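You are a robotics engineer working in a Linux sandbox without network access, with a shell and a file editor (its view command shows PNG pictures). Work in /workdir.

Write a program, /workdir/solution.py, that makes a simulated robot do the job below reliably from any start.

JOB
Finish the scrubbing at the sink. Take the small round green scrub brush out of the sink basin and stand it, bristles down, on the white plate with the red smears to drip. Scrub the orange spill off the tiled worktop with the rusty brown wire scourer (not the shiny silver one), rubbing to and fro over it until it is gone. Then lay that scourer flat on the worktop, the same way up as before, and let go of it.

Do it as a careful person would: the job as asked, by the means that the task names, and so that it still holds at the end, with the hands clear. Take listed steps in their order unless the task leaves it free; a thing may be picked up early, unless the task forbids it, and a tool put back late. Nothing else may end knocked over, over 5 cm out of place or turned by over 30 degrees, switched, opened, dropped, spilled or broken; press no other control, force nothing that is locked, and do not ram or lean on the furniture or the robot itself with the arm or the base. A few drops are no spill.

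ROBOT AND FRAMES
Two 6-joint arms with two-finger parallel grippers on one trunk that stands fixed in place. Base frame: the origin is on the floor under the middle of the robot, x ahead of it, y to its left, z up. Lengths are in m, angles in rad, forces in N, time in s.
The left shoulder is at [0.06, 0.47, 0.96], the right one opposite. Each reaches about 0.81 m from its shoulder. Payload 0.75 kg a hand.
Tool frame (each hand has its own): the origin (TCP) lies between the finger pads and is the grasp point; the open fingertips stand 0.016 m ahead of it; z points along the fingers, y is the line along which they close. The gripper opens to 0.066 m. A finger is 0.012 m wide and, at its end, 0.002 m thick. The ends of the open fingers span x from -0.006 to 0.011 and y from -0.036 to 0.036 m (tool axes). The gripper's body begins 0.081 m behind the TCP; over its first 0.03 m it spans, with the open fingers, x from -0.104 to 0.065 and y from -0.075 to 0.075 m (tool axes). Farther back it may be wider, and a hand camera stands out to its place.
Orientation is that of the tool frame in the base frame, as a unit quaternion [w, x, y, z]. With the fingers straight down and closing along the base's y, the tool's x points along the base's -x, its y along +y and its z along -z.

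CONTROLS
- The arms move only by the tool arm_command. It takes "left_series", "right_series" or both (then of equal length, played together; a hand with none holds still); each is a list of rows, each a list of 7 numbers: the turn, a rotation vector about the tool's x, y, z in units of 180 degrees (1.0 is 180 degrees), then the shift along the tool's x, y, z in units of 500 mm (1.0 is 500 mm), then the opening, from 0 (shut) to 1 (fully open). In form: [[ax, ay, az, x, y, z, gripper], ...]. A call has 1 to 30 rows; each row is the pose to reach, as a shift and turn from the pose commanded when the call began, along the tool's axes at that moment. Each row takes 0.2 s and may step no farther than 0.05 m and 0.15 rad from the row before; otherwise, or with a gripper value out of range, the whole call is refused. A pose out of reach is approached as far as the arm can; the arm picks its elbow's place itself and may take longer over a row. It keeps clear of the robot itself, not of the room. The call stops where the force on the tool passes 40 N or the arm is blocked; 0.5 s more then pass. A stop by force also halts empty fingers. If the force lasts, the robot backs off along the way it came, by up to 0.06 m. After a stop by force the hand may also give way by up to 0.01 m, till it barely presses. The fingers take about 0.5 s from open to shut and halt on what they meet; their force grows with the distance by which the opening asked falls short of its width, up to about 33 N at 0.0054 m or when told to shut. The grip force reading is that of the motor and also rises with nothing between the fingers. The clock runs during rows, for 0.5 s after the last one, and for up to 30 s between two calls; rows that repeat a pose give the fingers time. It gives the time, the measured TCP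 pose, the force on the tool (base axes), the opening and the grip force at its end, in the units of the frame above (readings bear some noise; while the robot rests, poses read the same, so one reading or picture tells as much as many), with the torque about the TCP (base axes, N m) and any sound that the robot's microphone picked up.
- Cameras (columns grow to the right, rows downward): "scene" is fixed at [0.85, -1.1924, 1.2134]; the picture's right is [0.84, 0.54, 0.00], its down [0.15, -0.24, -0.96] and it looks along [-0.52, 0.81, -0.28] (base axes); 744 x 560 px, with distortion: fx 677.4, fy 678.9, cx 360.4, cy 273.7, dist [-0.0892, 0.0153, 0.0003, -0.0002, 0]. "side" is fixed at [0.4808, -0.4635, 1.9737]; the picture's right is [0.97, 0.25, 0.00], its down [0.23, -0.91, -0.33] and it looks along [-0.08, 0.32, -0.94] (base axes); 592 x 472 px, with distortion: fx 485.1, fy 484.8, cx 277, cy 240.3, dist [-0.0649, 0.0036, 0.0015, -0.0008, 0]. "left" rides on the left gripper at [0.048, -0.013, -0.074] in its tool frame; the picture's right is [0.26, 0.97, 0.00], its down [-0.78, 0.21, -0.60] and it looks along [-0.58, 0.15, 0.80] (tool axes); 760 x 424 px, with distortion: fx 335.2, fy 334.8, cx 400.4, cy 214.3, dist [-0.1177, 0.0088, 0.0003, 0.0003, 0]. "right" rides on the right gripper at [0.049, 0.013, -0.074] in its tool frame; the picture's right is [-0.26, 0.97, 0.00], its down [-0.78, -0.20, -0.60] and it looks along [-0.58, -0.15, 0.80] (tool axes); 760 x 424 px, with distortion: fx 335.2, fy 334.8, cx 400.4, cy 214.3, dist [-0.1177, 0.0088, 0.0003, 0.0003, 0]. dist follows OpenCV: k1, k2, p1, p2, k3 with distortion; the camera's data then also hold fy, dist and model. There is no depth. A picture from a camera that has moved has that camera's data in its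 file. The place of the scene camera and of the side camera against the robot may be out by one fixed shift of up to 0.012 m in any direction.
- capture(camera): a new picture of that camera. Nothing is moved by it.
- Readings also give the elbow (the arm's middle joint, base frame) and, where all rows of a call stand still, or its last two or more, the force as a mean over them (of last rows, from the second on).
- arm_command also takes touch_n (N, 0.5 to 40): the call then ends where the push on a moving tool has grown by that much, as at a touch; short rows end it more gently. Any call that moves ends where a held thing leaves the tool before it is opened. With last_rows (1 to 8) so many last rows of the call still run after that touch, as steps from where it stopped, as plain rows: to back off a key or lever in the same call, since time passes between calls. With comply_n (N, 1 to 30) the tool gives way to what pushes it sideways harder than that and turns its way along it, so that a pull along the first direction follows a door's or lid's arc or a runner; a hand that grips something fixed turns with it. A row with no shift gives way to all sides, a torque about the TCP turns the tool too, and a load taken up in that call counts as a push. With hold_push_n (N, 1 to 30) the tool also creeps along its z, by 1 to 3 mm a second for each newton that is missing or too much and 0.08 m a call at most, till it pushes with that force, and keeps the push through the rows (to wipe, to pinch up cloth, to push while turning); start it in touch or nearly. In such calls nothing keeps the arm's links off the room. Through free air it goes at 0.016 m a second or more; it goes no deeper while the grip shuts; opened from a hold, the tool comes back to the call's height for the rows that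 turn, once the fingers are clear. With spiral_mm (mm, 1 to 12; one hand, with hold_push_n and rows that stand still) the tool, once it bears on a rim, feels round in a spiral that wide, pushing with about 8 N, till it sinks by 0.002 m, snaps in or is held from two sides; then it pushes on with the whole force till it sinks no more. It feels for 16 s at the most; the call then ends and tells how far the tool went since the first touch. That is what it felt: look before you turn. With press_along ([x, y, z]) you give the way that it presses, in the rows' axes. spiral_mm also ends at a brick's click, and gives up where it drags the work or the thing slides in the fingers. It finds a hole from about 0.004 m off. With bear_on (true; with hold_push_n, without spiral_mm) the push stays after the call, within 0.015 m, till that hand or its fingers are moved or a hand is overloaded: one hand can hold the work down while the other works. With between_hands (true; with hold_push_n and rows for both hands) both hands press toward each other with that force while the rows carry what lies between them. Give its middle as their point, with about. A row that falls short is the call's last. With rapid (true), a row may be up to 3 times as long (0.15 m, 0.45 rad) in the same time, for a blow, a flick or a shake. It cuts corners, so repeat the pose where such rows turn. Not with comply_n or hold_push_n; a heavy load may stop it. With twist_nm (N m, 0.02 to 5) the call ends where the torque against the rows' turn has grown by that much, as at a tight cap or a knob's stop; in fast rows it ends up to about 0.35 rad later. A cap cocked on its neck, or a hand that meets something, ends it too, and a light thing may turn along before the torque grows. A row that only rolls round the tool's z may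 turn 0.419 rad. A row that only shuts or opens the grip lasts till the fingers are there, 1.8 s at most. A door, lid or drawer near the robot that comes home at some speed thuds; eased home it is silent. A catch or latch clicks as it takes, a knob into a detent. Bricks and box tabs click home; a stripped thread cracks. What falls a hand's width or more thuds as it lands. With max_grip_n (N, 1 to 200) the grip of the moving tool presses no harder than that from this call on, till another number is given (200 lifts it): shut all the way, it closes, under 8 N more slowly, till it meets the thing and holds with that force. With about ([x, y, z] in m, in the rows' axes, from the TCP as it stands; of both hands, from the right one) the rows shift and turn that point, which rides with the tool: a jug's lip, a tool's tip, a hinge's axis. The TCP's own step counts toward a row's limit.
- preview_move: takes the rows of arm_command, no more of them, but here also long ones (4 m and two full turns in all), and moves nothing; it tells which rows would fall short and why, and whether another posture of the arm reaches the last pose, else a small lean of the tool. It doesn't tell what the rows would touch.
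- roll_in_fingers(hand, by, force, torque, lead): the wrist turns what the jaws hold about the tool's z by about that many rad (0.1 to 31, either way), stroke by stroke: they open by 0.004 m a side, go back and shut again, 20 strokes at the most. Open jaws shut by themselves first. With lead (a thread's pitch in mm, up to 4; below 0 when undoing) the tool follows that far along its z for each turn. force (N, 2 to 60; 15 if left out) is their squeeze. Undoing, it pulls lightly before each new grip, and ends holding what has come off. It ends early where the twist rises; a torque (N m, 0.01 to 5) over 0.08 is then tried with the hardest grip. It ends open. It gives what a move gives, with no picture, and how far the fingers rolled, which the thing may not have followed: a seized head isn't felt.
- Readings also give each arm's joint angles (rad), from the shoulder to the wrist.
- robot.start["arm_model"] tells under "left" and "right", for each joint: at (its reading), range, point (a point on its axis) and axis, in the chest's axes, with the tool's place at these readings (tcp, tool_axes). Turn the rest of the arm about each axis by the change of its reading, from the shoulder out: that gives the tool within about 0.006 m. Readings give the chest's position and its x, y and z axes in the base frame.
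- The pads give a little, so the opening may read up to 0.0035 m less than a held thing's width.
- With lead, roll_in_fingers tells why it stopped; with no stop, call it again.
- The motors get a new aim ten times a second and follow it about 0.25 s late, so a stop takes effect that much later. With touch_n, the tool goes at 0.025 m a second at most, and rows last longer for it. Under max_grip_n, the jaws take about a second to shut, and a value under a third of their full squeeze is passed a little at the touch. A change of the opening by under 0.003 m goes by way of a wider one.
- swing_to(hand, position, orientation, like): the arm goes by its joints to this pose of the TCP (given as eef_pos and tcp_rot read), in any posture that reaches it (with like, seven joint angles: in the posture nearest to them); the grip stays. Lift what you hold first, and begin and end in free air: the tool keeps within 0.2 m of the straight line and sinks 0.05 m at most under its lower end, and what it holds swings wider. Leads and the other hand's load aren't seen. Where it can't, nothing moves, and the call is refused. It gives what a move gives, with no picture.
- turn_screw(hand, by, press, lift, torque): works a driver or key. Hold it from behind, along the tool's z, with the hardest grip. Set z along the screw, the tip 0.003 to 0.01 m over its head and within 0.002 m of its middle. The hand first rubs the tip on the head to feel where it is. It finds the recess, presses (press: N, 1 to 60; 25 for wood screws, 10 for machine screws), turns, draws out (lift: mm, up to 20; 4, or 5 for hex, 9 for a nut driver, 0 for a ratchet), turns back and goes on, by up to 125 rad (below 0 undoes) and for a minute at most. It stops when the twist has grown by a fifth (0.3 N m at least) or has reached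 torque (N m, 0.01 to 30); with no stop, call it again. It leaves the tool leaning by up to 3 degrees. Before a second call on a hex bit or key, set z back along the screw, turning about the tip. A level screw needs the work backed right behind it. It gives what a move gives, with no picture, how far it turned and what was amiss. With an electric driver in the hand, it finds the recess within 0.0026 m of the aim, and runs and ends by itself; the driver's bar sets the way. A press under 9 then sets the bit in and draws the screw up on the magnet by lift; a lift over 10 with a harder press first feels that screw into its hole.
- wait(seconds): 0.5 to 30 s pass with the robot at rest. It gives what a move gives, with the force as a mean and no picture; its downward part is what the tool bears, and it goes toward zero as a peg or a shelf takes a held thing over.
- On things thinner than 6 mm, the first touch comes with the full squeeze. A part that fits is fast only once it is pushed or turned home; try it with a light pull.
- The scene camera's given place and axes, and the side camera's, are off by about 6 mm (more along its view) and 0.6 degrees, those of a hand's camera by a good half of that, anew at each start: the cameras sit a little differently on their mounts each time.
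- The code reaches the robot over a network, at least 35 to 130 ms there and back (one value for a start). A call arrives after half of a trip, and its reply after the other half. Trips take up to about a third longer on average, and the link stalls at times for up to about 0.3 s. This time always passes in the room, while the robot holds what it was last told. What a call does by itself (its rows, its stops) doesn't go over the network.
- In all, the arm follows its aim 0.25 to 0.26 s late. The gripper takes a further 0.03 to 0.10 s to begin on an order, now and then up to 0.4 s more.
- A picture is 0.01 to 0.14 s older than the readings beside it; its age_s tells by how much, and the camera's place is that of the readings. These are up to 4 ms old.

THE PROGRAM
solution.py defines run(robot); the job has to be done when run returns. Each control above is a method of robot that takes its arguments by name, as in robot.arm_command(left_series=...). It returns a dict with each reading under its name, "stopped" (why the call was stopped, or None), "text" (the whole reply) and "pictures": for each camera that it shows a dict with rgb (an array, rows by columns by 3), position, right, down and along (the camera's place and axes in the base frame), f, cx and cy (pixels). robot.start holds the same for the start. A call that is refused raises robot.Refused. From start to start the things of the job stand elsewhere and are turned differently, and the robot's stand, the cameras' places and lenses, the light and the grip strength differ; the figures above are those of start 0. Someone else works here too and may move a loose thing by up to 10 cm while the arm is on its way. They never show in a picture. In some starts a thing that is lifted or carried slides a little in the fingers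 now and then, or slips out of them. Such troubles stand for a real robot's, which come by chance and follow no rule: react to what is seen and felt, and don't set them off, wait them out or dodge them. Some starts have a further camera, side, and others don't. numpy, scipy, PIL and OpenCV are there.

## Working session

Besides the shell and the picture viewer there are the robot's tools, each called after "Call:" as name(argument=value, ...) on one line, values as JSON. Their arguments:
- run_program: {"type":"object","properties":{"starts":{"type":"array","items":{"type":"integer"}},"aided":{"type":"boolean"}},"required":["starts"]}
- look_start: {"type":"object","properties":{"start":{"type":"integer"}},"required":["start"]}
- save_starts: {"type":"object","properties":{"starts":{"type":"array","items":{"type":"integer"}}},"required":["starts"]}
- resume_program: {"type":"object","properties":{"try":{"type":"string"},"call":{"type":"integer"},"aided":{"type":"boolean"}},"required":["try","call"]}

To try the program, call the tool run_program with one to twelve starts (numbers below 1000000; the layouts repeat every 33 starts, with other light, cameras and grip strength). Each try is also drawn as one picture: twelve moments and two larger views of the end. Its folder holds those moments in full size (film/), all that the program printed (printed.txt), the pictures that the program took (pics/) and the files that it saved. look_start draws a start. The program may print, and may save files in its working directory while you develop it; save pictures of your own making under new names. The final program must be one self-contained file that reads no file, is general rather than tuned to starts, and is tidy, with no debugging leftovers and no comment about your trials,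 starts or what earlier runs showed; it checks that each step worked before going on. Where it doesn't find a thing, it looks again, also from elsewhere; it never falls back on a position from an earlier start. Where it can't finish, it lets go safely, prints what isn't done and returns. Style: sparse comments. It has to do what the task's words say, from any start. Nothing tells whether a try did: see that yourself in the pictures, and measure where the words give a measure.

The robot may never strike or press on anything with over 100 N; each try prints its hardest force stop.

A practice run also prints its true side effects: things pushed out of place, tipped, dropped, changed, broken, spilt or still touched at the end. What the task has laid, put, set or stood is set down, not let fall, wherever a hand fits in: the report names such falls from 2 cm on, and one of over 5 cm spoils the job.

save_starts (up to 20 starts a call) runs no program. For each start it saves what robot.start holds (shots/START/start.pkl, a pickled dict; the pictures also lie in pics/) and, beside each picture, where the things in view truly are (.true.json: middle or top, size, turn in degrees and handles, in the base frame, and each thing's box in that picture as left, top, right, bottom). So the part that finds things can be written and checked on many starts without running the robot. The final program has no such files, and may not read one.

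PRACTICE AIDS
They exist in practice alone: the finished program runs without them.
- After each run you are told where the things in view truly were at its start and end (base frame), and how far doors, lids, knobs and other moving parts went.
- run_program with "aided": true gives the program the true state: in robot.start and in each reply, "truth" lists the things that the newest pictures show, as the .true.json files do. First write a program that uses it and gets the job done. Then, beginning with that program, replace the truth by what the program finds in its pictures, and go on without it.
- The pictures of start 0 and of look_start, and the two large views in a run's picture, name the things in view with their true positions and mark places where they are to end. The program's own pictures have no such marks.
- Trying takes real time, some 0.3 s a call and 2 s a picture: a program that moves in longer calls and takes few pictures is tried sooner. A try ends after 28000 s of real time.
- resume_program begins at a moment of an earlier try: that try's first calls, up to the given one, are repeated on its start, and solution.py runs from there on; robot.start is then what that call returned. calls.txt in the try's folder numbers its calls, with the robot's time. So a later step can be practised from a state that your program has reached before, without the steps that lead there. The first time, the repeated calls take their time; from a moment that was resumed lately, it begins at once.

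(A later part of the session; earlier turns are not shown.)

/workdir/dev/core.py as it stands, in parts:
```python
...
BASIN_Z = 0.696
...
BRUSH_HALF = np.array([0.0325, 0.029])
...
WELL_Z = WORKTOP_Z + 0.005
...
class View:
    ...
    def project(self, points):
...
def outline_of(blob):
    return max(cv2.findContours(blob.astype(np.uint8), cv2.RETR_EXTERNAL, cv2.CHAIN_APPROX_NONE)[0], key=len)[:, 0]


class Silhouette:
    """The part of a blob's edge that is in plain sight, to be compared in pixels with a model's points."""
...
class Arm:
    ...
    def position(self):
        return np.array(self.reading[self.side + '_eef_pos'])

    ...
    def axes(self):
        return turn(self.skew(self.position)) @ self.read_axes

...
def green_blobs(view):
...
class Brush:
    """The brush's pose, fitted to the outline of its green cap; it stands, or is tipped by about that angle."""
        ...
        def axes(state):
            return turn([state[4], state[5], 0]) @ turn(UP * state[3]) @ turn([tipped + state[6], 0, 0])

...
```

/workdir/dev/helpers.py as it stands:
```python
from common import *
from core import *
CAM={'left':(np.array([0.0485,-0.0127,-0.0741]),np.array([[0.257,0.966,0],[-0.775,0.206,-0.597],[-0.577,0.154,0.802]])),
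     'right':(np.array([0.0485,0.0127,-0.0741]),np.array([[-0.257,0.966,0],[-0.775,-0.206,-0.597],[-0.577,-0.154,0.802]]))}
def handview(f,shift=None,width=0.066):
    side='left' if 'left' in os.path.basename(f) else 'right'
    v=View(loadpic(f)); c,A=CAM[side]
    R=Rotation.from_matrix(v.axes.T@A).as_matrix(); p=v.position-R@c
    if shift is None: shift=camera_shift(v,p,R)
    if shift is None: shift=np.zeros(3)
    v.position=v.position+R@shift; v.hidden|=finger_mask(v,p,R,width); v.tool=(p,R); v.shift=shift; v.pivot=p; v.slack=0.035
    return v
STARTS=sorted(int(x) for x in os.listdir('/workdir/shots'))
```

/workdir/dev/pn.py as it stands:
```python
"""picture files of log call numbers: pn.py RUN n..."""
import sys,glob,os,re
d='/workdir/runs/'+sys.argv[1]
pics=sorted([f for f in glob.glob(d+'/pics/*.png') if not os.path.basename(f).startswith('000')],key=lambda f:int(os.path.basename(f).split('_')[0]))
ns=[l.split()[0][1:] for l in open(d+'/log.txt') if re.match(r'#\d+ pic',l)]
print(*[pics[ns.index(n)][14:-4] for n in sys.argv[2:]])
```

Call:
run_program(starts=[141,131,132,134,133,136,137,138,139,148,120,129], aided=true)

```text
start 141: the program ran to its end; ended at 130 s after 98 calls; force stops 0; side effects: none; picture: runs/075_start141/film.png
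truly, at the start (base frame, m): palm scrub brush middle [0.501, -0.174, 0.723], turned 27.0 degrees; side plate middle [0.55, 0.12, 0.913], turned -90.0 degrees; worn rusty scourer middle [0.382, 0.295, 0.92], turned 27.0 degrees; dish brush middle [0.685, 0.275, 0.923], turned -86.0 degrees
truly, at the end (base frame, m): palm scrub brush middle [0.552, 0.121, 0.936], turned 130.0 degrees; side plate middle [0.549, 0.121, 0.913], turned -90.0 degrees; worn rusty scourer middle [0.382, 0.295, 0.92], turned 27.0 degrees; dish brush middle [0.685, 0.275, 0.923], turned -86.0 degrees; steel scourer middle [0.78, 0.17, 0.92], turned -90.0 degrees; top drawer middle [0.552, 0.32, 0.767], slid to 0.0 (shut 0.0, open 0.64); mug middle [0.785, 0.33, 0.95], turned -120.0 degrees; cereal bowl middle [0.6, 0.5, 0.937], turned -90.0 degrees; cream cleanser middle [0.89, 0.15, 1.006], turned -80.0 degrees; cream cleanser flip lid middle [0.89, 0.15, 1.113], turned to -0.0 degrees (shut 0.0, open 150.0); tumbler middle [0.76, 0.46, 0.949], turned -90.0 degrees; spray bottle middle [0.895, 0.28, 1.038], turned -110.0 degrees
truly, parts that move: top drawer slides from 0 (shut) to 640 (open) mm: 0 at the start, 0 to 0 on the way, 0 at the end; cream cleanser flip lid turns from 0 (shut) to 150 (open) degrees: -0 at the start, -0 to -0 on the way, -0 at the end; tap spout turns from 0 (shut) to 55 (open) degrees: 0 at the start, 0 to 0 on the way, 0 at the end; tap lever turns from 0 (shut) to 28 (open) degrees: 0 at the start, 0 to 0 on the way, 0 at the end; second drawer slides from 0 (shut) to 640 (open) mm: 0 at the start, 0 to 0 on the way, 0 at the end; spray bottle trigger turns from 0 (shut) to 20 (open) degrees: -0 at the start, -0 to -0 on the way, -0 at the end
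Trying again: dropped for practice.
real 272 s; failures: []

start 131: the program ran to its end; ended at 93 s after 69 calls; force stops 0; side effects: none; picture: runs/075_start131/film.png
truly, at the start (base frame, m): palm scrub brush middle [0.649, -0.415, 0.723], turned 32.0 degrees; side plate middle [0.55, -0.08, 0.913], turned -90.0 degrees; worn rusty scourer middle [0.393, 0.157, 0.92], turned 139.0 degrees; tiled worktop top [0.62, 0.57, 0.903], turned -90.0 degrees; top drawer middle [0.552, 0.12, 0.767], slid to 0.0 (shut 0.0, open 0.64); cereal bowl middle [0.6, 0.3, 0.937], turned -90.0 degrees; dish brush middle [0.685, 0.075, 0.923], turned -86.0 degrees
truly, at the end (base frame, m): palm scrub brush middle [0.542, -0.081, 0.936], turned 16.0 degrees; side plate middle [0.549, -0.08, 0.913], turned -90.0 degrees; worn rusty scourer middle [0.393, 0.157, 0.92], turned 139.0 degrees; tiled worktop top [0.62, 0.57, 0.903], turned -90.0 degrees; rubber sink stopper middle [0.37, 0.55, 0.917], turned -90.0 degrees; dish brush middle [0.685, 0.075, 0.923], turned -86.0 degrees; steel scourer middle [0.78, -0.03, 0.92], turned -90.0 degrees; sponge middle [0.4, 0.75, 0.919]; top drawer middle [0.552, 0.12, 0.767], slid to 0.0 (shut 0.0, open 0.64); cereal bowl middle [0.6, 0.3, 0.937], turned -90.0 degrees; mug middle [0.785, 0.13, 0.95], turned -120.0 degrees; cream cleanser middle [0.89, -0.05, 1.006], turned -80.0 degrees; cream cleanser flip lid middle [0.89, -0.05, 1.113], turned to -0.0 degrees (shut 0.0, open 150.0)
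truly, parts that move: top drawer slides from 0 (shut) to 640 (open) mm: 0 at the start, 0 to 0 on the way, 0 at the end; cream cleanser flip lid turns from 0 (shut) to 150 (open) degrees: -0 at the start, -0 to -0 on the way, -0 at the end; tap spout turns from 0 (shut) to 55 (open) degrees: 0 at the start, 0 to 0 on the way, 0 at the end; temperature knob turns from 0 (shut) to 80 (open) degrees: -0 at the start, -0 to -0 on the way, -0 at the end; tap lever turns from 0 (shut) to 28 (open) degrees: 0 at the start, 0 to 0 on the way, 0 at the end; soap pump slides from 0 (shut) to 13 (open) mm: -0 at the start, -0 to -0 on the way, -0 at the end; left sink cupboard door turns from 0 (shut) to 88 (open) degrees: 0 at the start, 0 to 0 on the way, 0 at the end; second drawer slides from 0 (shut) to 640 (open) mm: 0 at the start, 0 to 0 on the way, 0 at the end
Trying again: dropped for practice.
real 214 s; failures: []

start 132: the program ran to its end; ended at 107 s after 74 calls; force stops 0; side effects: none; picture: runs/075_start132/film.png
truly, at the start (base frame, m): palm scrub brush middle [0.68, -0.418, 0.723], turned -172.0 degrees; side plate middle [0.55, -0.08, 0.913], turned -90.0 degrees; worn rusty scourer middle [0.404, 0.105, 0.92], turned -20.0 degrees; tiled worktop top [0.62, 0.57, 0.903], turned -90.0 degrees; cereal bowl middle [0.6, 0.3, 0.937], turned -90.0 degrees; top drawer middle [0.552, 0.12, 0.767], slid to 0.0 (shut 0.0, open 0.64); dish brush middle [0.685, 0.075, 0.923], turned -86.0 degrees
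truly, at the end (base frame, m): palm scrub brush middle [0.547, -0.069, 0.936], turned 70.0 degrees; side plate middle [0.55, -0.082, 0.913], turned -93.0 degrees; worn rusty scourer middle [0.404, 0.105, 0.92], turned -20.0 degrees; tiled worktop top [0.62, 0.57, 0.903], turned -90.0 degrees; rubber sink stopper middle [0.37, 0.55, 0.917], turned -90.0 degrees; dish brush middle [0.685, 0.075, 0.923], turned -86.0 degrees; steel scourer middle [0.78, -0.03, 0.92], turned -90.0 degrees; sponge middle [0.4, 0.75, 0.919]; top drawer middle [0.552, 0.12, 0.767], slid to 0.0 (shut 0.0, open 0.64); cereal bowl middle [0.6, 0.3, 0.937], turned -90.0 degrees; mug middle [0.785, 0.13, 0.95], turned -120.0 degrees; cream cleanser middle [0.89, -0.05, 1.006], turned -80.0 degrees; cream cleanser flip lid middle [0.89, -0.05, 1.113], turned to -0.0 degrees (shut 0.0, open 150.0)
truly, parts that move: top drawer slides from 0 (shut) to 640 (open) mm: 0 at the start, 0 to 0 on the way, 0 at the end; cream cleanser flip lid turns from 0 (shut) to 150 (open) degrees: -0 at the start, -0 to -0 on the way, -0 at the end; tap spout turns from 0 (shut) to 55 (open) degrees: 0 at the start, 0 to 0 on the way, 0 at the end; temperature knob turns from 0 (shut) to 80 (open) degrees: -0 at the start, -0 to -0 on the way, -0 at the end; tap lever turns from 0 (shut) to 28 (open) degrees: 0 at the start, 0 to 0 on the way, 0 at the end; dispenser neck turns from 0 (shut) to 60 (open) degrees: 0 at the start, 0 to 0 on the way, 0 at the end; soap pump slides from 0 (shut) to 13 (open) mm: -0 at the start, -0 to -0 on the way, -0 at the end; left sink cupboard door turns from 0 (shut) to 88 (open) degrees: 0 at the start, 0 to 0 on the way, 0 at the end
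Trying again: dropped for practice.
Trying again: the plate is not in sight.
real 223 s; failures: ['the plate is not in sight']

start 134: the program ran to its end; ended at 174 s after 116 calls; force stops 0; side effects: brush tipped; palm scrub brush was let fall 3 cm into its place; picture: runs/075_start134/film.png
truly, at the start (base frame, m): palm scrub brush middle [0.7, -0.432, 0.723], turned 153.0 degrees; side plate middle [0.55, -0.08, 0.913], turned -90.0 degrees; worn rusty scourer middle [0.373, 0.2, 0.92], turned -106.0 degrees; tiled worktop top [0.62, 0.57, 0.903], turned -90.0 degrees; cereal bowl middle [0.6, 0.3, 0.937], turned -90.0 degrees; top drawer middle [0.552, 0.12, 0.767], slid to 0.0 (shut 0.0, open 0.64); dish brush middle [0.685, 0.075, 0.923], turned -86.0 degrees
truly, at the end (base frame, m): palm scrub brush middle [0.495, -0.204, 0.932], turned 154.0 degrees; side plate middle [0.55, -0.08, 0.913], turned -90.0 degrees; worn rusty scourer middle [0.373, 0.2, 0.92], turned -106.0 degrees; tiled worktop top [0.62, 0.57, 0.903], turned -90.0 degrees; rubber sink stopper middle [0.37, 0.55, 0.917], turned -90.0 degrees; sponge middle [0.4, 0.75, 0.919]; cereal bowl middle [0.6, 0.3, 0.937], turned -90.0 degrees; dish brush middle [0.685, 0.075, 0.923], turned -86.0 degrees; steel scourer middle [0.78, -0.03, 0.92], turned -90.0 degrees; tap spout middle [0.76, -0.55, 1.256], turned to 0.0 degrees (shut 0.0, open 55.0)
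truly, parts that move: top drawer slides from 0 (shut) to 640 (open) mm: 0 at the start, 0 to 0 on the way, 0 at the end; cream cleanser flip lid turns from 0 (shut) to 150 (open) degrees: -0 at the start, -0 to -0 on the way, -0 at the end; tap spout turns from 0 (shut) to 55 (open) degrees: 0 at the start, 0 to 0 on the way, 0 at the end; temperature knob turns from 0 (shut) to 80 (open) degrees: -0 at the start, -0 to -0 on the way, -0 at the end; tap lever turns from 0 (shut) to 28 (open) degrees: 0 at the start, 0 to 0 on the way, 0 at the end; dispenser neck turns from 0 (shut) to 60 (open) degrees: 0 at the start, 0 to 0 on the way, 0 at the end; soap pump slides from 0 (shut) to 13 (open) mm: -0 at the start, -0 to -0 on the way, -0 at the end; left sink cupboard door turns from 0 (shut) to 88 (open) degrees: 0 at the start, 0 to 0 on the way, 0 at the end
Trying again: dropped for practice.
Trying again: the brush is no longer where it was.
Trying again: the brush is no longer where it was.
Trying again: the brush is no longer where it was.
Trying again: the brush is no longer where it was.
Trying again: the brush is no longer where it was.
Trying again: the brush is no longer where it was.
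Trying again: the brush is no longer where it was.
Trying again: the brush is no longer where it was.
Trying again: the brush is no longer where it was.
Trying again: the brush is no longer where it was.

real 346 s; failures: ['the brush is no longer where it was', 'the brush would not stand on the plate']

start 133: the program ran to its end; ended at 177 s after 120 calls; force stops 0; side effects: none; picture: runs/075_start133/film.png
truly, at the start (base frame, m): palm scrub brush middle [0.659, -0.24, 0.723], turned 67.0 degrees; side plate middle [0.55, 0.12, 0.913], turned -90.0 degrees; worn rusty scourer middle [0.476, 0.303, 0.92], turned 50.0 degrees; dish brush middle [0.685, 0.275, 0.923], turned -86.0 degrees; top drawer middle [0.552, 0.32, 0.767], slid to 0.0 (shut 0.0, open 0.64); cereal bowl middle [0.6, 0.5, 0.937], turned -90.0 degrees; dish rack middle [0.68, -0.975, 0.966], turned 0.0 degrees
truly, at the end (base frame, m): palm scrub brush middle [0.552, 0.119, 0.936], turned -40.0 degrees; side plate middle [0.55, 0.12, 0.913], turned -90.0 degrees; worn rusty scourer middle [0.476, 0.303, 0.92], turned 50.0 degrees; dish brush middle [0.685, 0.275, 0.923], turned -86.0 degrees; steel scourer middle [0.78, 0.17, 0.92], turned -90.0 degrees; top drawer middle [0.552, 0.32, 0.767], slid to 0.0 (shut 0.0, open 0.64); mug middle [0.785, 0.33, 0.95], turned -120.0 degrees; cereal bowl middle [0.6, 0.5, 0.937], turned -90.0 degrees; cream cleanser middle [0.89, 0.15, 1.006], turned -80.0 degrees; cream cleanser flip lid middle [0.89, 0.15, 1.113], turned to -0.0 degrees (shut 0.0, open 150.0); tumbler middle [0.76, 0.46, 0.949], turned -90.0 degrees; spray bottle middle [0.895, 0.28, 1.038], turned -110.0 degrees
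truly, parts that move: top drawer slides from 0 (shut) to 640 (open) mm: 0 at the start, 0 to 0 on the way, 0 at the end; cream cleanser flip lid turns from 0 (shut) to 150 (open) degrees: -0 at the start, -0 to -0 on the way, -0 at the end; tap spout turns from 0 (shut) to 55 (open) degrees: 0 at the start, 0 to 0 on the way, 0 at the end; temperature knob turns from 0 (shut) to 80 (open) degrees: -0 at the start, -0 to -0 on the way, -0 at the end; tap lever turns from 0 (shut) to 28 (open) degrees: 0 at the start, 0 to 0 on the way, 0 at the end; dispenser neck turns from 0 (shut) to 60 (open) degrees: 0 at the start, 0 to 0 on the way, 0 at the end; soap pump slides from 0 (shut) to 13 (open) mm: -0 at the start, -0 to -0 on the way, -0 at the end; second drawer slides from 0 (shut) to 640 (open) mm: 0 at the start, 0 to 0 on the way, 0 at the end
Trying again: dropped for practice.
real 370 s; failures: []

start 136: the program ran to its end; ended at 55 s after 37 calls; force stops 0; side effects: brush tipped; brush was dropped, not set down; palm scrub brush was let fall 11 cm into its place; picture: runs/075_start136/film.png
truly, at the start (base frame, m): palm scrub brush middle [0.526, -0.195, 0.723], turned -39.0 degrees; side plate middle [0.55, 0.22, 0.913], turned -90.0 degrees; worn rusty scourer middle [0.429, 0.398, 0.92], turned -95.0 degrees; dish brush middle [0.685, 0.375, 0.923], turned -86.0 degrees; cereal bowl middle [0.6, 0.6, 0.937], turned -90.0 degrees; top drawer middle [0.552, 0.42, 0.767], slid to 0.0 (shut 0.0, open 0.64)
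truly, at the end (base frame, m): palm scrub brush middle [0.477, -0.154, 0.726], turned -152.0 degrees; side plate middle [0.55, 0.22, 0.913], turned -90.0 degrees; worn rusty scourer middle [0.429, 0.398, 0.92], turned -95.0 degrees; mesh sink strainer middle [0.633, -0.269, 0.683], turned -90.0 degrees; cereal bowl middle [0.6, 0.6, 0.937], turned -90.0 degrees; tap spout middle [0.76, -0.25, 1.256], turned to 0.0 degrees (shut 0.0, open 55.0); top drawer middle [0.552, 0.42, 0.767], slid to 0.0 (shut 0.0, open 0.64); rubber sink stopper middle [0.37, 0.85, 0.917], turned -90.0 degrees; dish brush middle [0.685, 0.375, 0.923], turned -86.0 degrees
truly, parts that move: top drawer slides from 0 (shut) to 640 (open) mm: 0 at the start, 0 to 0 on the way, 0 at the end; cream cleanser flip lid turns from 0 (shut) to 150 (open) degrees: -0 at the start, -0 to -0 on the way, -0 at the end; tap spout turns from 0 (shut) to 55 (open) degrees: 0 at the start, 0 to 0 on the way, 0 at the end; dispenser neck turns from 0 (shut) to 60 (open) degrees: 0 at the start, 0 to 0 on the way, 0 at the end; soap pump slides from 0 (shut) to 13 (open) mm: -0 at the start, -0 to -0 on the way, -0 at the end
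Trying again: dropped for practice.

real 121 s; failures: ['the brush is out of reach']

start 137: the program ran to its end; ended at 57 s after 38 calls; force stops 0; side effects: brush tipped; brush was dropped, not set down; palm scrub brush was let fall 11 cm into its place; picture: runs/075_start137/film.png
truly, at the start (base frame, m): palm scrub brush middle [0.57, -0.289, 0.723], turned 79.0 degrees; side plate middle [0.6, 0.17, 0.913], turned -90.0 degrees; worn rusty scourer middle [0.404, 0.294, 0.92], turned -165.0 degrees; tiled worktop top [0.67, 0.82, 0.903], turned -90.0 degrees; dish brush middle [0.735, 0.325, 0.923], turned -86.0 degrees; top drawer middle [0.602, 0.37, 0.767], slid to 0.0 (shut 0.0, open 0.64)
truly, at the end (base frame, m): palm scrub brush middle [0.596, -0.109, 0.727], turned -174.0 degrees; side plate middle [0.6, 0.17, 0.913], turned -90.0 degrees; worn rusty scourer middle [0.404, 0.294, 0.92], turned -165.0 degrees; cereal bowl middle [0.65, 0.55, 0.937], turned -90.0 degrees; rubber sink stopper middle [0.42, 0.8, 0.917], turned -90.0 degrees; mesh sink strainer middle [0.683, -0.319, 0.683], turned -90.0 degrees; tap spout middle [0.81, -0.3, 1.256], turned to 0.0 degrees (shut 0.0, open 55.0); top drawer middle [0.602, 0.37, 0.767], slid to 0.0 (shut 0.0, open 0.64)
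truly, parts that move: top drawer slides from 0 (shut) to 640 (open) mm: 0 at the start, 0 to 0 on the way, 0 at the end; cream cleanser flip lid turns from 0 (shut) to 150 (open) degrees: -0 at the start, -0 to -0 on the way, -0 at the end; tap spout turns from 0 (shut) to 55 (open) degrees: 0 at the start, 0 to 0 on the way, 0 at the end
Trying again: dropped for practice.

real 124 s; failures: ['the brush is out of reach']

start 138: the program ran to its end; ended at 125 s after 87 calls; force stops 1, the hardest at 40 N; side effects: none; picture: runs/075_start138/film.png
truly, at the start (base frame, m): palm scrub brush middle [0.692, -0.435, 0.723], turned -114.0 degrees; side plate middle [0.55, -0.08, 0.913], turned -90.0 degrees; worn rusty scourer middle [0.397, 0.172, 0.92], turned -112.0 degrees; tiled worktop top [0.62, 0.57, 0.903], turned -90.0 degrees; top drawer middle [0.552, 0.12, 0.767], slid to 0.0 (shut 0.0, open 0.64); cereal bowl middle [0.6, 0.3, 0.937], turned -90.0 degrees; dish brush middle [0.685, 0.075, 0.923], turned -86.0 degrees
truly, at the end (base frame, m): palm scrub brush middle [0.555, -0.075, 0.936], turned 31.0 degrees; side plate middle [0.55, -0.08, 0.913], turned -90.0 degrees; worn rusty scourer middle [0.397, 0.172, 0.92], turned -112.0 degrees; rubber sink stopper middle [0.37, 0.55, 0.917], turned -90.0 degrees; dish brush middle [0.685, 0.075, 0.923], turned -86.0 degrees; steel scourer middle [0.78, -0.03, 0.92], turned -90.0 degrees; sponge middle [0.4, 0.75, 0.919]; cereal bowl middle [0.6, 0.3, 0.937], turned -90.0 degrees; top drawer middle [0.552, 0.12, 0.767], slid to 0.0 (shut 0.0, open 0.64); mug middle [0.785, 0.13, 0.95], turned -120.0 degrees; cream cleanser middle [0.89, -0.05, 1.006], turned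 -80.0 degrees; cream cleanser flip lid middle [0.89, -0.05, 1.113], turned to -0.0 degrees (shut 0.0, open 150.0)
truly, parts that move: top drawer slides from 0 (shut) to 640 (open) mm: 0 at the start, 0 to 0 on the way, 0 at the end; cream cleanser flip lid turns from 0 (shut) to 150 (open) degrees: -0 at the start, -0 to -0 on the way, -0 at the end; tap spout turns from 0 (shut) to 55 (open) degrees: 0 at the start, 0 to 0 on the way, 0 at the end; temperature knob turns from 0 (shut) to 80 (open) degrees: -0 at the start, -0 to -0 on the way, -0 at the end; tap lever turns from 0 (shut) to 28 (open) degrees: 0 at the start, 0 to 0 on the way, 0 at the end; dispenser neck turns from 0 (shut) to 60 (open) degrees: 0 at the start, 0 to 0 on the way, 0 at the end; soap pump slides from 0 (shut) to 13 (open) mm: -0 at the start, -0 to -0 on the way, -0 at the end; left sink cupboard door turns from 0 (shut) to 88 (open) degrees: 0 at the start, 0 to 0 on the way, 0 at the end
Trying again: dropped for practice.
real 269 s; failures: []

start 139: the program ran to its end; ended at 282 s after 140 calls; force stops 0; side effects: brush tipped; brush was dropped, not set down; picture: runs/075_start139/film.png
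truly, at the start (base frame, m): palm scrub brush middle [0.605, -0.372, 0.723], turned -90.0 degrees; side plate middle [0.55, -0.08, 0.913], turned -90.0 degrees; worn rusty scourer middle [0.437, 0.12, 0.92], turned 115.0 degrees; tiled worktop top [0.62, 0.57, 0.903], turned -90.0 degrees; top drawer middle [0.552, 0.12, 0.767], slid to 0.0 (shut 0.0, open 0.64); cereal bowl middle [0.6, 0.3, 0.937], turned -90.0 degrees; dish brush middle [0.685, 0.075, 0.923], turned -86.0 degrees
truly, at the end (base frame, m): palm scrub brush middle [0.63, -0.563, 0.713], turned 93.0 degrees; side plate middle [0.55, -0.08, 0.913], turned -90.0 degrees; worn rusty scourer middle [0.437, 0.12, 0.92], turned 115.0 degrees; tiled worktop top [0.62, 0.57, 0.903], turned -90.0 degrees; mesh sink strainer middle [0.633, -0.569, 0.683], turned -89.0 degrees; rubber sink stopper middle [0.37, 0.55, 0.917], turned -90.0 degrees; temperature knob middle [0.87, -0.613, 1.018], turned to -0.0 degrees (shut 0.0, open 80.0); soap pump middle [0.866, -0.755, 0.961], slid to -0.0 (shut 0.0, open 0.013); sponge middle [0.4, 0.75, 0.919]; tap lever middle [0.875, -0.623, 1.05], turned to 0.0 degrees (shut 0.0, open 28.0); cereal bowl middle [0.6, 0.3, 0.937], turned -90.0 degrees; tap spout middle [0.76, -0.55, 1.256], turned to 0.0 degrees (shut 0.0, open 55.0)
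truly, parts that move: top drawer slides from 0 (shut) to 640 (open) mm: 0 at the start, 0 to 0 on the way, 0 at the end; cream cleanser flip lid turns from 0 (shut) to 150 (open) degrees: -0 at the start, -0 to -0 on the way, -0 at the end; tap spout turns from 0 (shut) to 55 (open) degrees: 0 at the start, 0 to 0 on the way, 0 at the end; temperature knob turns from 0 (shut) to 80 (open) degrees: -0 at the start, -0 to -0 on the way, -0 at the end; tap lever turns from 0 (shut) to 28 (open) degrees: 0 at the start, 0 to 0 on the way, 0 at the end; left sink cupboard door turns from 0 (shut) to 88 (open) degrees: 0 at the start, 0 to 0 on the way, 0 at the end; dispenser neck turns from 0 (shut) to 60 (open) degrees: 0 at the start, 0 to 0 on the way, 0 at the end; soap pump slides from 0 (shut) to 13 (open) mm: -0 at the start, -0 to -0 on the way, -0 at the end
Trying again: the brush is no longer where it was.
Trying again: dropped for practice.
Trying again: the brush keeps moving.
Trying again: the brush keeps moving.
Trying again: the brush keeps moving.
Trying again: the brush is no longer where it was.
Trying again: the brush is no longer where it was.
Trying again: the brush is no longer where it was.
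Trying again: the brush keeps moving.
Trying again: the brush keeps moving.
Trying again: the brush is no longer where it was.

real 465 s; failures: ['the brush is no longer where it was', 'the brush keeps moving', 'the brush would not stand on the plate']

start 148: the program ran to its end; ended at 121 s after 88 calls; force stops 0; side effects: none; picture: runs/075_start148/film.png
truly, at the start (base frame, m): palm scrub brush middle [0.553, -0.161, 0.723], turned -147.0 degrees; side plate middle [0.55, 0.17, 0.913], turned -90.0 degrees; worn rusty scourer middle [0.342, 0.336, 0.92], turned -40.0 degrees; tiled worktop top [0.62, 0.82, 0.903], turned -90.0 degrees; cereal bowl middle [0.6, 0.55, 0.937], turned -90.0 degrees; top drawer middle [0.552, 0.37, 0.767], slid to 0.0 (shut 0.0, open 0.64); dish brush middle [0.685, 0.325, 0.923], turned -86.0 degrees
truly, at the end (base frame, m): palm scrub brush middle [0.552, 0.168, 0.936], turned -36.0 degrees; side plate middle [0.55, 0.17, 0.913], turned -90.0 degrees; worn rusty scourer middle [0.342, 0.336, 0.92], turned -40.0 degrees; dish brush middle [0.685, 0.325, 0.923], turned -86.0 degrees; steel scourer middle [0.78, 0.22, 0.92], turned -90.0 degrees; top drawer middle [0.552, 0.37, 0.767], slid to 0.0 (shut 0.0, open 0.64); mug middle [0.785, 0.38, 0.95], turned -120.0 degrees; cereal bowl middle [0.6, 0.55, 0.937], turned -90.0 degrees; cream cleanser middle [0.89, 0.2, 1.006], turned -80.0 degrees; cream cleanser flip lid middle [0.89, 0.2, 1.113], turned to -0.0 degrees (shut 0.0, open 150.0); spray bottle middle [0.895, 0.33, 1.038], turned -110.0 degrees; tumbler middle [0.76, 0.51, 0.949], turned -90.0 degrees
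truly, parts that move: top drawer slides from 0 (shut) to 640 (open) mm: 0 at the start, 0 to 0 on the way, 0 at the end; cream cleanser flip lid turns from 0 (shut) to 150 (open) degrees: -0 at the start, -0 to -0 on the way, -0 at the end; tap spout turns from 0 (shut) to 55 (open) degrees: 0 at the start, 0 to 0 on the way, 0 at the end; second drawer slides from 0 (shut) to 640 (open) mm: 0 at the start, 0 to 0 on the way, 0 at the end; spray bottle trigger turns from 0 (shut) to 20 (open) degrees: -0 at the start, -0 to -0 on the way, -0 at the end
Trying again: dropped for practice.
real 241 s; failures: []

start 120: the program ran to its end; ended at 124 s after 88 calls; force stops 0; side effects: none; picture: runs/075_start120/film.png
truly, at the start (base frame, m): palm scrub brush middle [0.621, -0.42, 0.723], turned -122.0 degrees; side plate middle [0.55, -0.08, 0.913], turned -90.0 degrees; worn rusty scourer middle [0.29, 0.026, 0.92], turned 86.0 degrees; tiled worktop top [0.62, 0.57, 0.903], turned -90.0 degrees; top drawer middle [0.552, 0.12, 0.767], slid to 0.0 (shut 0.0, open 0.64); dish brush middle [0.685, 0.075, 0.923], turned -86.0 degrees; cereal bowl middle [0.6, 0.3, 0.937], turned -90.0 degrees
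truly, at the end (base frame, m): palm scrub brush middle [0.552, -0.077, 0.936], turned 41.0 degrees; side plate middle [0.549, -0.081, 0.913], turned -90.0 degrees; worn rusty scourer middle [0.29, 0.026, 0.92], turned 86.0 degrees; tiled worktop top [0.62, 0.57, 0.903], turned -90.0 degrees; rubber sink stopper middle [0.37, 0.55, 0.917], turned -90.0 degrees; dish brush middle [0.685, 0.075, 0.923], turned -86.0 degrees; sponge middle [0.4, 0.75, 0.919]; steel scourer middle [0.78, -0.03, 0.92], turned -90.0 degrees; top drawer middle [0.552, 0.12, 0.767], slid to 0.0 (shut 0.0, open 0.64); cereal bowl middle [0.6, 0.3, 0.937], turned -90.0 degrees; mug middle [0.785, 0.13, 0.95], turned -120.0 degrees; cream cleanser middle [0.89, -0.05, 1.006], turned -80.0 degrees; cream cleanser flip lid middle [0.89, -0.05, 1.113], turned to -0.0 degrees (shut 0.0, open 150.0)
truly, parts that move: top drawer slides from 0 (shut) to 640 (open) mm: 0 at the start, 0 to 0 on the way, 0 at the end; cream cleanser flip lid turns from 0 (shut) to 150 (open) degrees: -0 at the start, -0 to -0 on the way, -0 at the end; tap spout turns from 0 (shut) to 55 (open) degrees: 0 at the start, 0 to 0 on the way, 0 at the end; temperature knob turns from 0 (shut) to 80 (open) degrees: -0 at the start, -0 to -0 on the way, -0 at the end; tap lever turns from 0 (shut) to 28 (open) degrees: 0 at the start, 0 to 0 on the way, 0 at the end; soap pump slides from 0 (shut) to 13 (open) mm: -0 at the start, -0 to -0 on the way, -0 at the end; left sink cupboard door turns from 0 (shut) to 88 (open) degrees: 0 at the start, 0 to 0 on the way, 0 at the end; dispenser neck turns from 0 (shut) to 60 (open) degrees: 0 at the start, 0 to 0 on the way, 0 at the end
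Trying again: dropped for practice.
real 242 s; failures: []

start 129: the program ran to its end; ended at 99 s after 68 calls; force stops 0; side effects: none; picture: runs/075_start129/film.png
truly, at the start (base frame, m): palm scrub brush middle [0.577, -0.385, 0.723], turned -24.0 degrees; side plate middle [0.55, -0.08, 0.913], turned -90.0 degrees; worn rusty scourer middle [0.312, 0.146, 0.92], turned 134.0 degrees; tiled worktop top [0.62, 0.57, 0.903], turned -90.0 degrees; top drawer middle [0.552, 0.12, 0.767], slid to 0.0 (shut 0.0, open 0.64); cereal bowl middle [0.6, 0.3, 0.937], turned -90.0 degrees; dish brush middle [0.685, 0.075, 0.923], turned -86.0 degrees
truly, at the end (base frame, m): palm scrub brush middle [0.554, -0.073, 0.936], turned -118.0 degrees; side plate middle [0.55, -0.08, 0.913], turned -90.0 degrees; worn rusty scourer middle [0.312, 0.146, 0.92], turned 134.0 degrees; tiled worktop top [0.62, 0.57, 0.903], turned -90.0 degrees; rubber sink stopper middle [0.37, 0.55, 0.917], turned -90.0 degrees; dish brush middle [0.685, 0.075, 0.923], turned -86.0 degrees; steel scourer middle [0.78, -0.03, 0.92], turned -90.0 degrees; sponge middle [0.4, 0.75, 0.919]; cereal bowl middle [0.6, 0.3, 0.937], turned -90.0 degrees; top drawer middle [0.552, 0.12, 0.767], slid to 0.0 (shut 0.0, open 0.64); mug middle [0.785, 0.13, 0.95], turned -120.0 degrees; cream cleanser middle [0.89, -0.05, 1.006], turned -80.0 degrees; cream cleanser flip lid middle [0.89, -0.05, 1.113], turned to -0.0 degrees (shut 0.0, open 150.0)
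truly, parts that move: top drawer slides from 0 (shut) to 640 (open) mm: 0 at the start, 0 to 0 on the way, 0 at the end; cream cleanser flip lid turns from 0 (shut) to 150 (open) degrees: -0 at the start, -0 to -0 on the way, -0 at the end; tap spout turns from 0 (shut) to 55 (open) degrees: 0 at the start, 0 to 0 on the way, 0 at the end; temperature knob turns from 0 (shut) to 80 (open) degrees: -0 at the start, -0 to -0 on the way, -0 at the end; tap lever turns from 0 (shut) to 28 (open) degrees: 0 at the start, 0 to 0 on the way, 0 at the end; left sink cupboard door turns from 0 (shut) to 88 (open) degrees: 0 at the start, 0 to 0 on the way, 0 at the end; soap pump slides from 0 (shut) to 13 (open) mm: -0 at the start, -0 to -0 on the way, -0 at the end; second drawer slides from 0 (shut) to 640 (open) mm: 0 at the start, 0 to 0 on the way, 0 at the end
Trying again: dropped for practice.
real 203 s; failures: []
```

```bash
cd /workdir/dev; cat > bl.sh <<'E'
#!/bin/bash
# brush outline
grep -h "pic \|== find_brush\|== choose\|^!!\|force on\|>> draw\|>> put" /workdir/runs/$1/log.txt | sed "s/ ('worn.*//; s/('palm scrub', /T/; s/ *== find_brush /=/; s/Brush{middle=//; s/yaw=.*axis=/ax/; s/upright=[A-Za-z]* floor=[0-9.]* //; s/\(\.[0-9][0-9][0-9]\)[0-9]*/\1/g; s/\b0\././g; s/, / /g; s/ pic//; s/misfit=/m/; s/share=/s/" | awk '/^#[0-9]* (left|right|side|scene)/{t=$0; sub(/^[^T]*/,"",t); if(t==last) sub(/ T.*/,""); last=t} /^=/{printf " %s",$0; next} {printf "\n%s",$0}' | sed -n "${2:-1},${3:-200}p" | cut -c1-150; echo
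E
chmod +x bl.sh; ./bl.sh 075_start139 8 26; ./bl.sh 075_start134 15 24; grep -B3 -A1 "force on" ../runs/075_start138/log.txt | cut -c1-160; grep -B12 "!! overlook" ../runs/075_start132/log.txt | cut -c1-140
```

```text
#15 right =[.605 -.375 .724] ax[.000 .000 1.0] m.156 s1}
   == choose (right [.549 -.072 .908])
#17 right T[.573 -.367 .723] -93.0 0) =[.584 -.371 .722] ax[-.004 .009 1.0] m.229 s1}
#21 right T[.52 -.36 .723] -99.0 0) =None
!!k the brush is no longer where it was
>> put right
#25 right =[.518 -.359 .723] ax[.000 -.000 1.0] m.131 s1}
   == choose (right [.549 -.072 .908])
#27 right =[.527 -.357 .720] ax[-.012 -.007 .999] m.224 s1}
#31 right =[.525 -.357 .721] ax[-.010 -.008 .999] m.224 s1}
#35 right =[.524 -.357 .721] ax[-.012 -.012 .999] m.355 s1}
>> put right
#48 right T[.63 -.563 .713] 93.0 44) =None
#49 side
#51 right =[.625 -.562 .715] ax[-.006 .011 .999] m.537 s1}
   == choose (right [.549 -.072 .908])
#53 right =[.629 -.563 .716] ax[-.936 .024 .349] m.781 s1}
#55 right =[.635 -.564 .713] ax[-.728 -.527 .436] m.871 s1}
#57 right =[.635 -.568 .708] ax[-.081 .616 .782] m.806 s1}

>> put right
#40 right T[.495 -.204 .932] 154.0 104) =[.495 -.201 .935] ax[-.299 -.908 -.290] m.173 s1}
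   == choose (right [.550 -.072 .908])
#42 right =None
!!k the brush is no longer where it was
>> put right
#46 right =[.494 -.202 .934] ax[-.308 -.909 -.278] m.196 s1}
   == choose (right [.550 -.072 .908])
#48 right =[.494 -.203 .932] ax[-.227 -.893 -.386] m.876 s1}
#52 right =None

>> carry right [0.5504, -0.0799, 0.908] <y38 t20 l0>
#73 r n30 t103.8 [0.5035, -0.3749, 0.9826] <y38 t19 l-0> lag [0.5, 0.3, -2.4] F [17.6, 2.3, 1.3] w 0.0541 31.0  
#74 r n20 t108.4 [0.5524, -0.0777, 0.9729] <y38 t19 l-1> lag [-1.1, -0.3, -12.1] F [-26.3, -20.7, -9.2] w 0.0541 30.6  
#75 r n1 t109.6 [0.553, -0.0751, 0.9525] <y38 t19 l-0> lag [-1.6, 2.0, -18.6] F [-27.5, -21.3, -8.3] w 0.0541 31.2  stopped in row 1 (right hand): the force on 
>> centre_over_plate right <y38 t20 l0>
>> carry right [0.5543, -0.0711, 0.908] <y160 t-46 l2>
#57 r n30 t83.1 [0.5539, -0.0706, 0.983] <y161 t-45 l2> lag [-2.4, 1.4, -2.0] F [-20.2, -23.5, -6.3] w 0.0594 28.1  
#58 r n2 t84.1 [0.5573, -0.0706, 0.9654] <y160 t-46 l1> lag [-1.4, 2.8, 4.4] F [4.7, 6.7, 4.8] w 0.0594 27.6  
#59 r n1 t84.9 [0.557, -0.0723, 0.9567] <y160 t-46 l2> lag [-0.8, 2.5, 2.1] F [10.0, 13.4, 4.0] w 0.0594 28.2  
>> centre_over_plate right <y160 t-46 l2>
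>> overlook
#60 l n12 t88.2 [0.329, 0.1269, 1.1052] <y-72 t12 l0> lag [-0.7, 4.0, 3.4] F [-7.8, 11.1, -10.5] w 0.0661 0.1  
#61 pic left ('palm scrub', [0.555, -0.073, 0.963], 66.0, 26) ('worn rusty', [0.404, 0.105, 0.92], -20.0, 0)
   == locate ([0.5575, 0.1038], 0.1833)
#62 l n2 t89.6 [0.3245, 0.1329, 1.1438] <y-72 t12 l0> lag [-2.7, 2.5, 2.8] F [-9.6, 10.4, -10.9] w 0.0661 0.1  
#63 pic left ('palm scrub', [0.555, -0.073, 0.963], 66.0, 26) ('worn rusty', [0.404, 0.105, 0.92], -20.0, 0)
   == locate ([0.5623, -0.0631], 0)
!! overlook the plate is not in sight
```

```bash
cd /workdir/dev; cat > bf.py <<'E'
import sys,subprocess
from core import *
import helpers
ims=[]
for a in sys.argv[1:]:
  r,ns=a.split(':')
  for n in ns.split(','):
    v=helpers.handview('/workdir/runs/'+subprocess.check_output(['python3','pn.py',r,n]).decode().strip()+'.png'); v.slack=0.025
    bs=green_blobs(v)
    bs=[b for b in bs if Silhouette(v,b).ray[2]<-0.2]
    if not bs: print(a,n,'no green'); ims.append(cv2.resize(v.rgb[:,170:594],(400,400))); continue
    b=bs[0]; s=Silhouette(v,b)
    floor=BASIN_Z if v.position[2]<0.93 or (v.position+s.ray*0.03/np.sin(s.half_angle))[2]<0.82 else WELL_Z
    d=(floor+0.036-v.position[2])/min(s.ray[2],-0.01)
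    fs=[Brush(s,v.position+d*s.ray,floor,t) for t in (0,0.75,1.85,2.8)]
    print(r[-3:],n,'size %.2f seen %.2f'%(d*np.sin(s.half_angle)/BRUSH_HALF.mean(),s.seen.mean()),*['%s m%.2f'%(f.axis.round(2).tolist(),f.misfit) for f in fs])
    f=min(fs,key=lambda f:f.misfit)
    c=np.argwhere(b).mean(0)[::-1]; h=max(40,1.1*np.ptp(np.argwhere(b),axis=0).max()); z=200/h
    M=np.array([[z,0,200-z*c[0]],[0,z,200-z*c[1]]]); im=cv2.warpAffine(v.rgb,M,(400,400),flags=cv2.INTER_CUBIC)
    for P,col in ((outline_of(b),(255,0,0)),(v.project(f.CAP@f.axes.T+f.middle),(0,0,255))):
        for x,y in P*z+M[:,2]: cv2.circle(im,(int(x),int(y)),1,col,-1)
    ims.append(im)
cv2.imwrite('m1.jpg',cv2.resize(np.hstack(ims)[...,::-1],None,fx=.75,fy=.75,interpolation=cv2.INTER_AREA))
E
python3 bf.py 075_start134:42,48 075_start139:48,53,57
```

```text
134 42 size 0.83 seen 1.00 [-0.15, 0.16, 0.98] m1.50 [-0.04, 0.36, 0.93] m1.19 [-0.2, -0.92, -0.34] m0.94 [0.09, -0.11, -0.99] m1.80
134 48 size 0.84 seen 1.00 [-0.15, 0.15, 0.98] m1.44 [-0.03, 0.34, 0.94] m1.15 [-0.2, -0.91, -0.35] m0.89 [0.11, -0.09, -0.99] m1.81
075_start139:48,53,57 48 no green
139 53 size 0.88 seen 1.00 [-0.0, 0.37, 0.93] m0.97 [0.29, 0.5, 0.81] m0.67 [-0.94, -0.01, 0.34] m0.78 [-0.13, -0.31, -0.94] m1.59
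139 57 size 0.85 seen 1.00 [-0.2, 0.49, 0.85] m1.27 [-0.13, 0.59, 0.8] m0.66 [-0.13, 0.59, 0.8] m0.79 [0.12, -0.31, -0.94] m1.67
```

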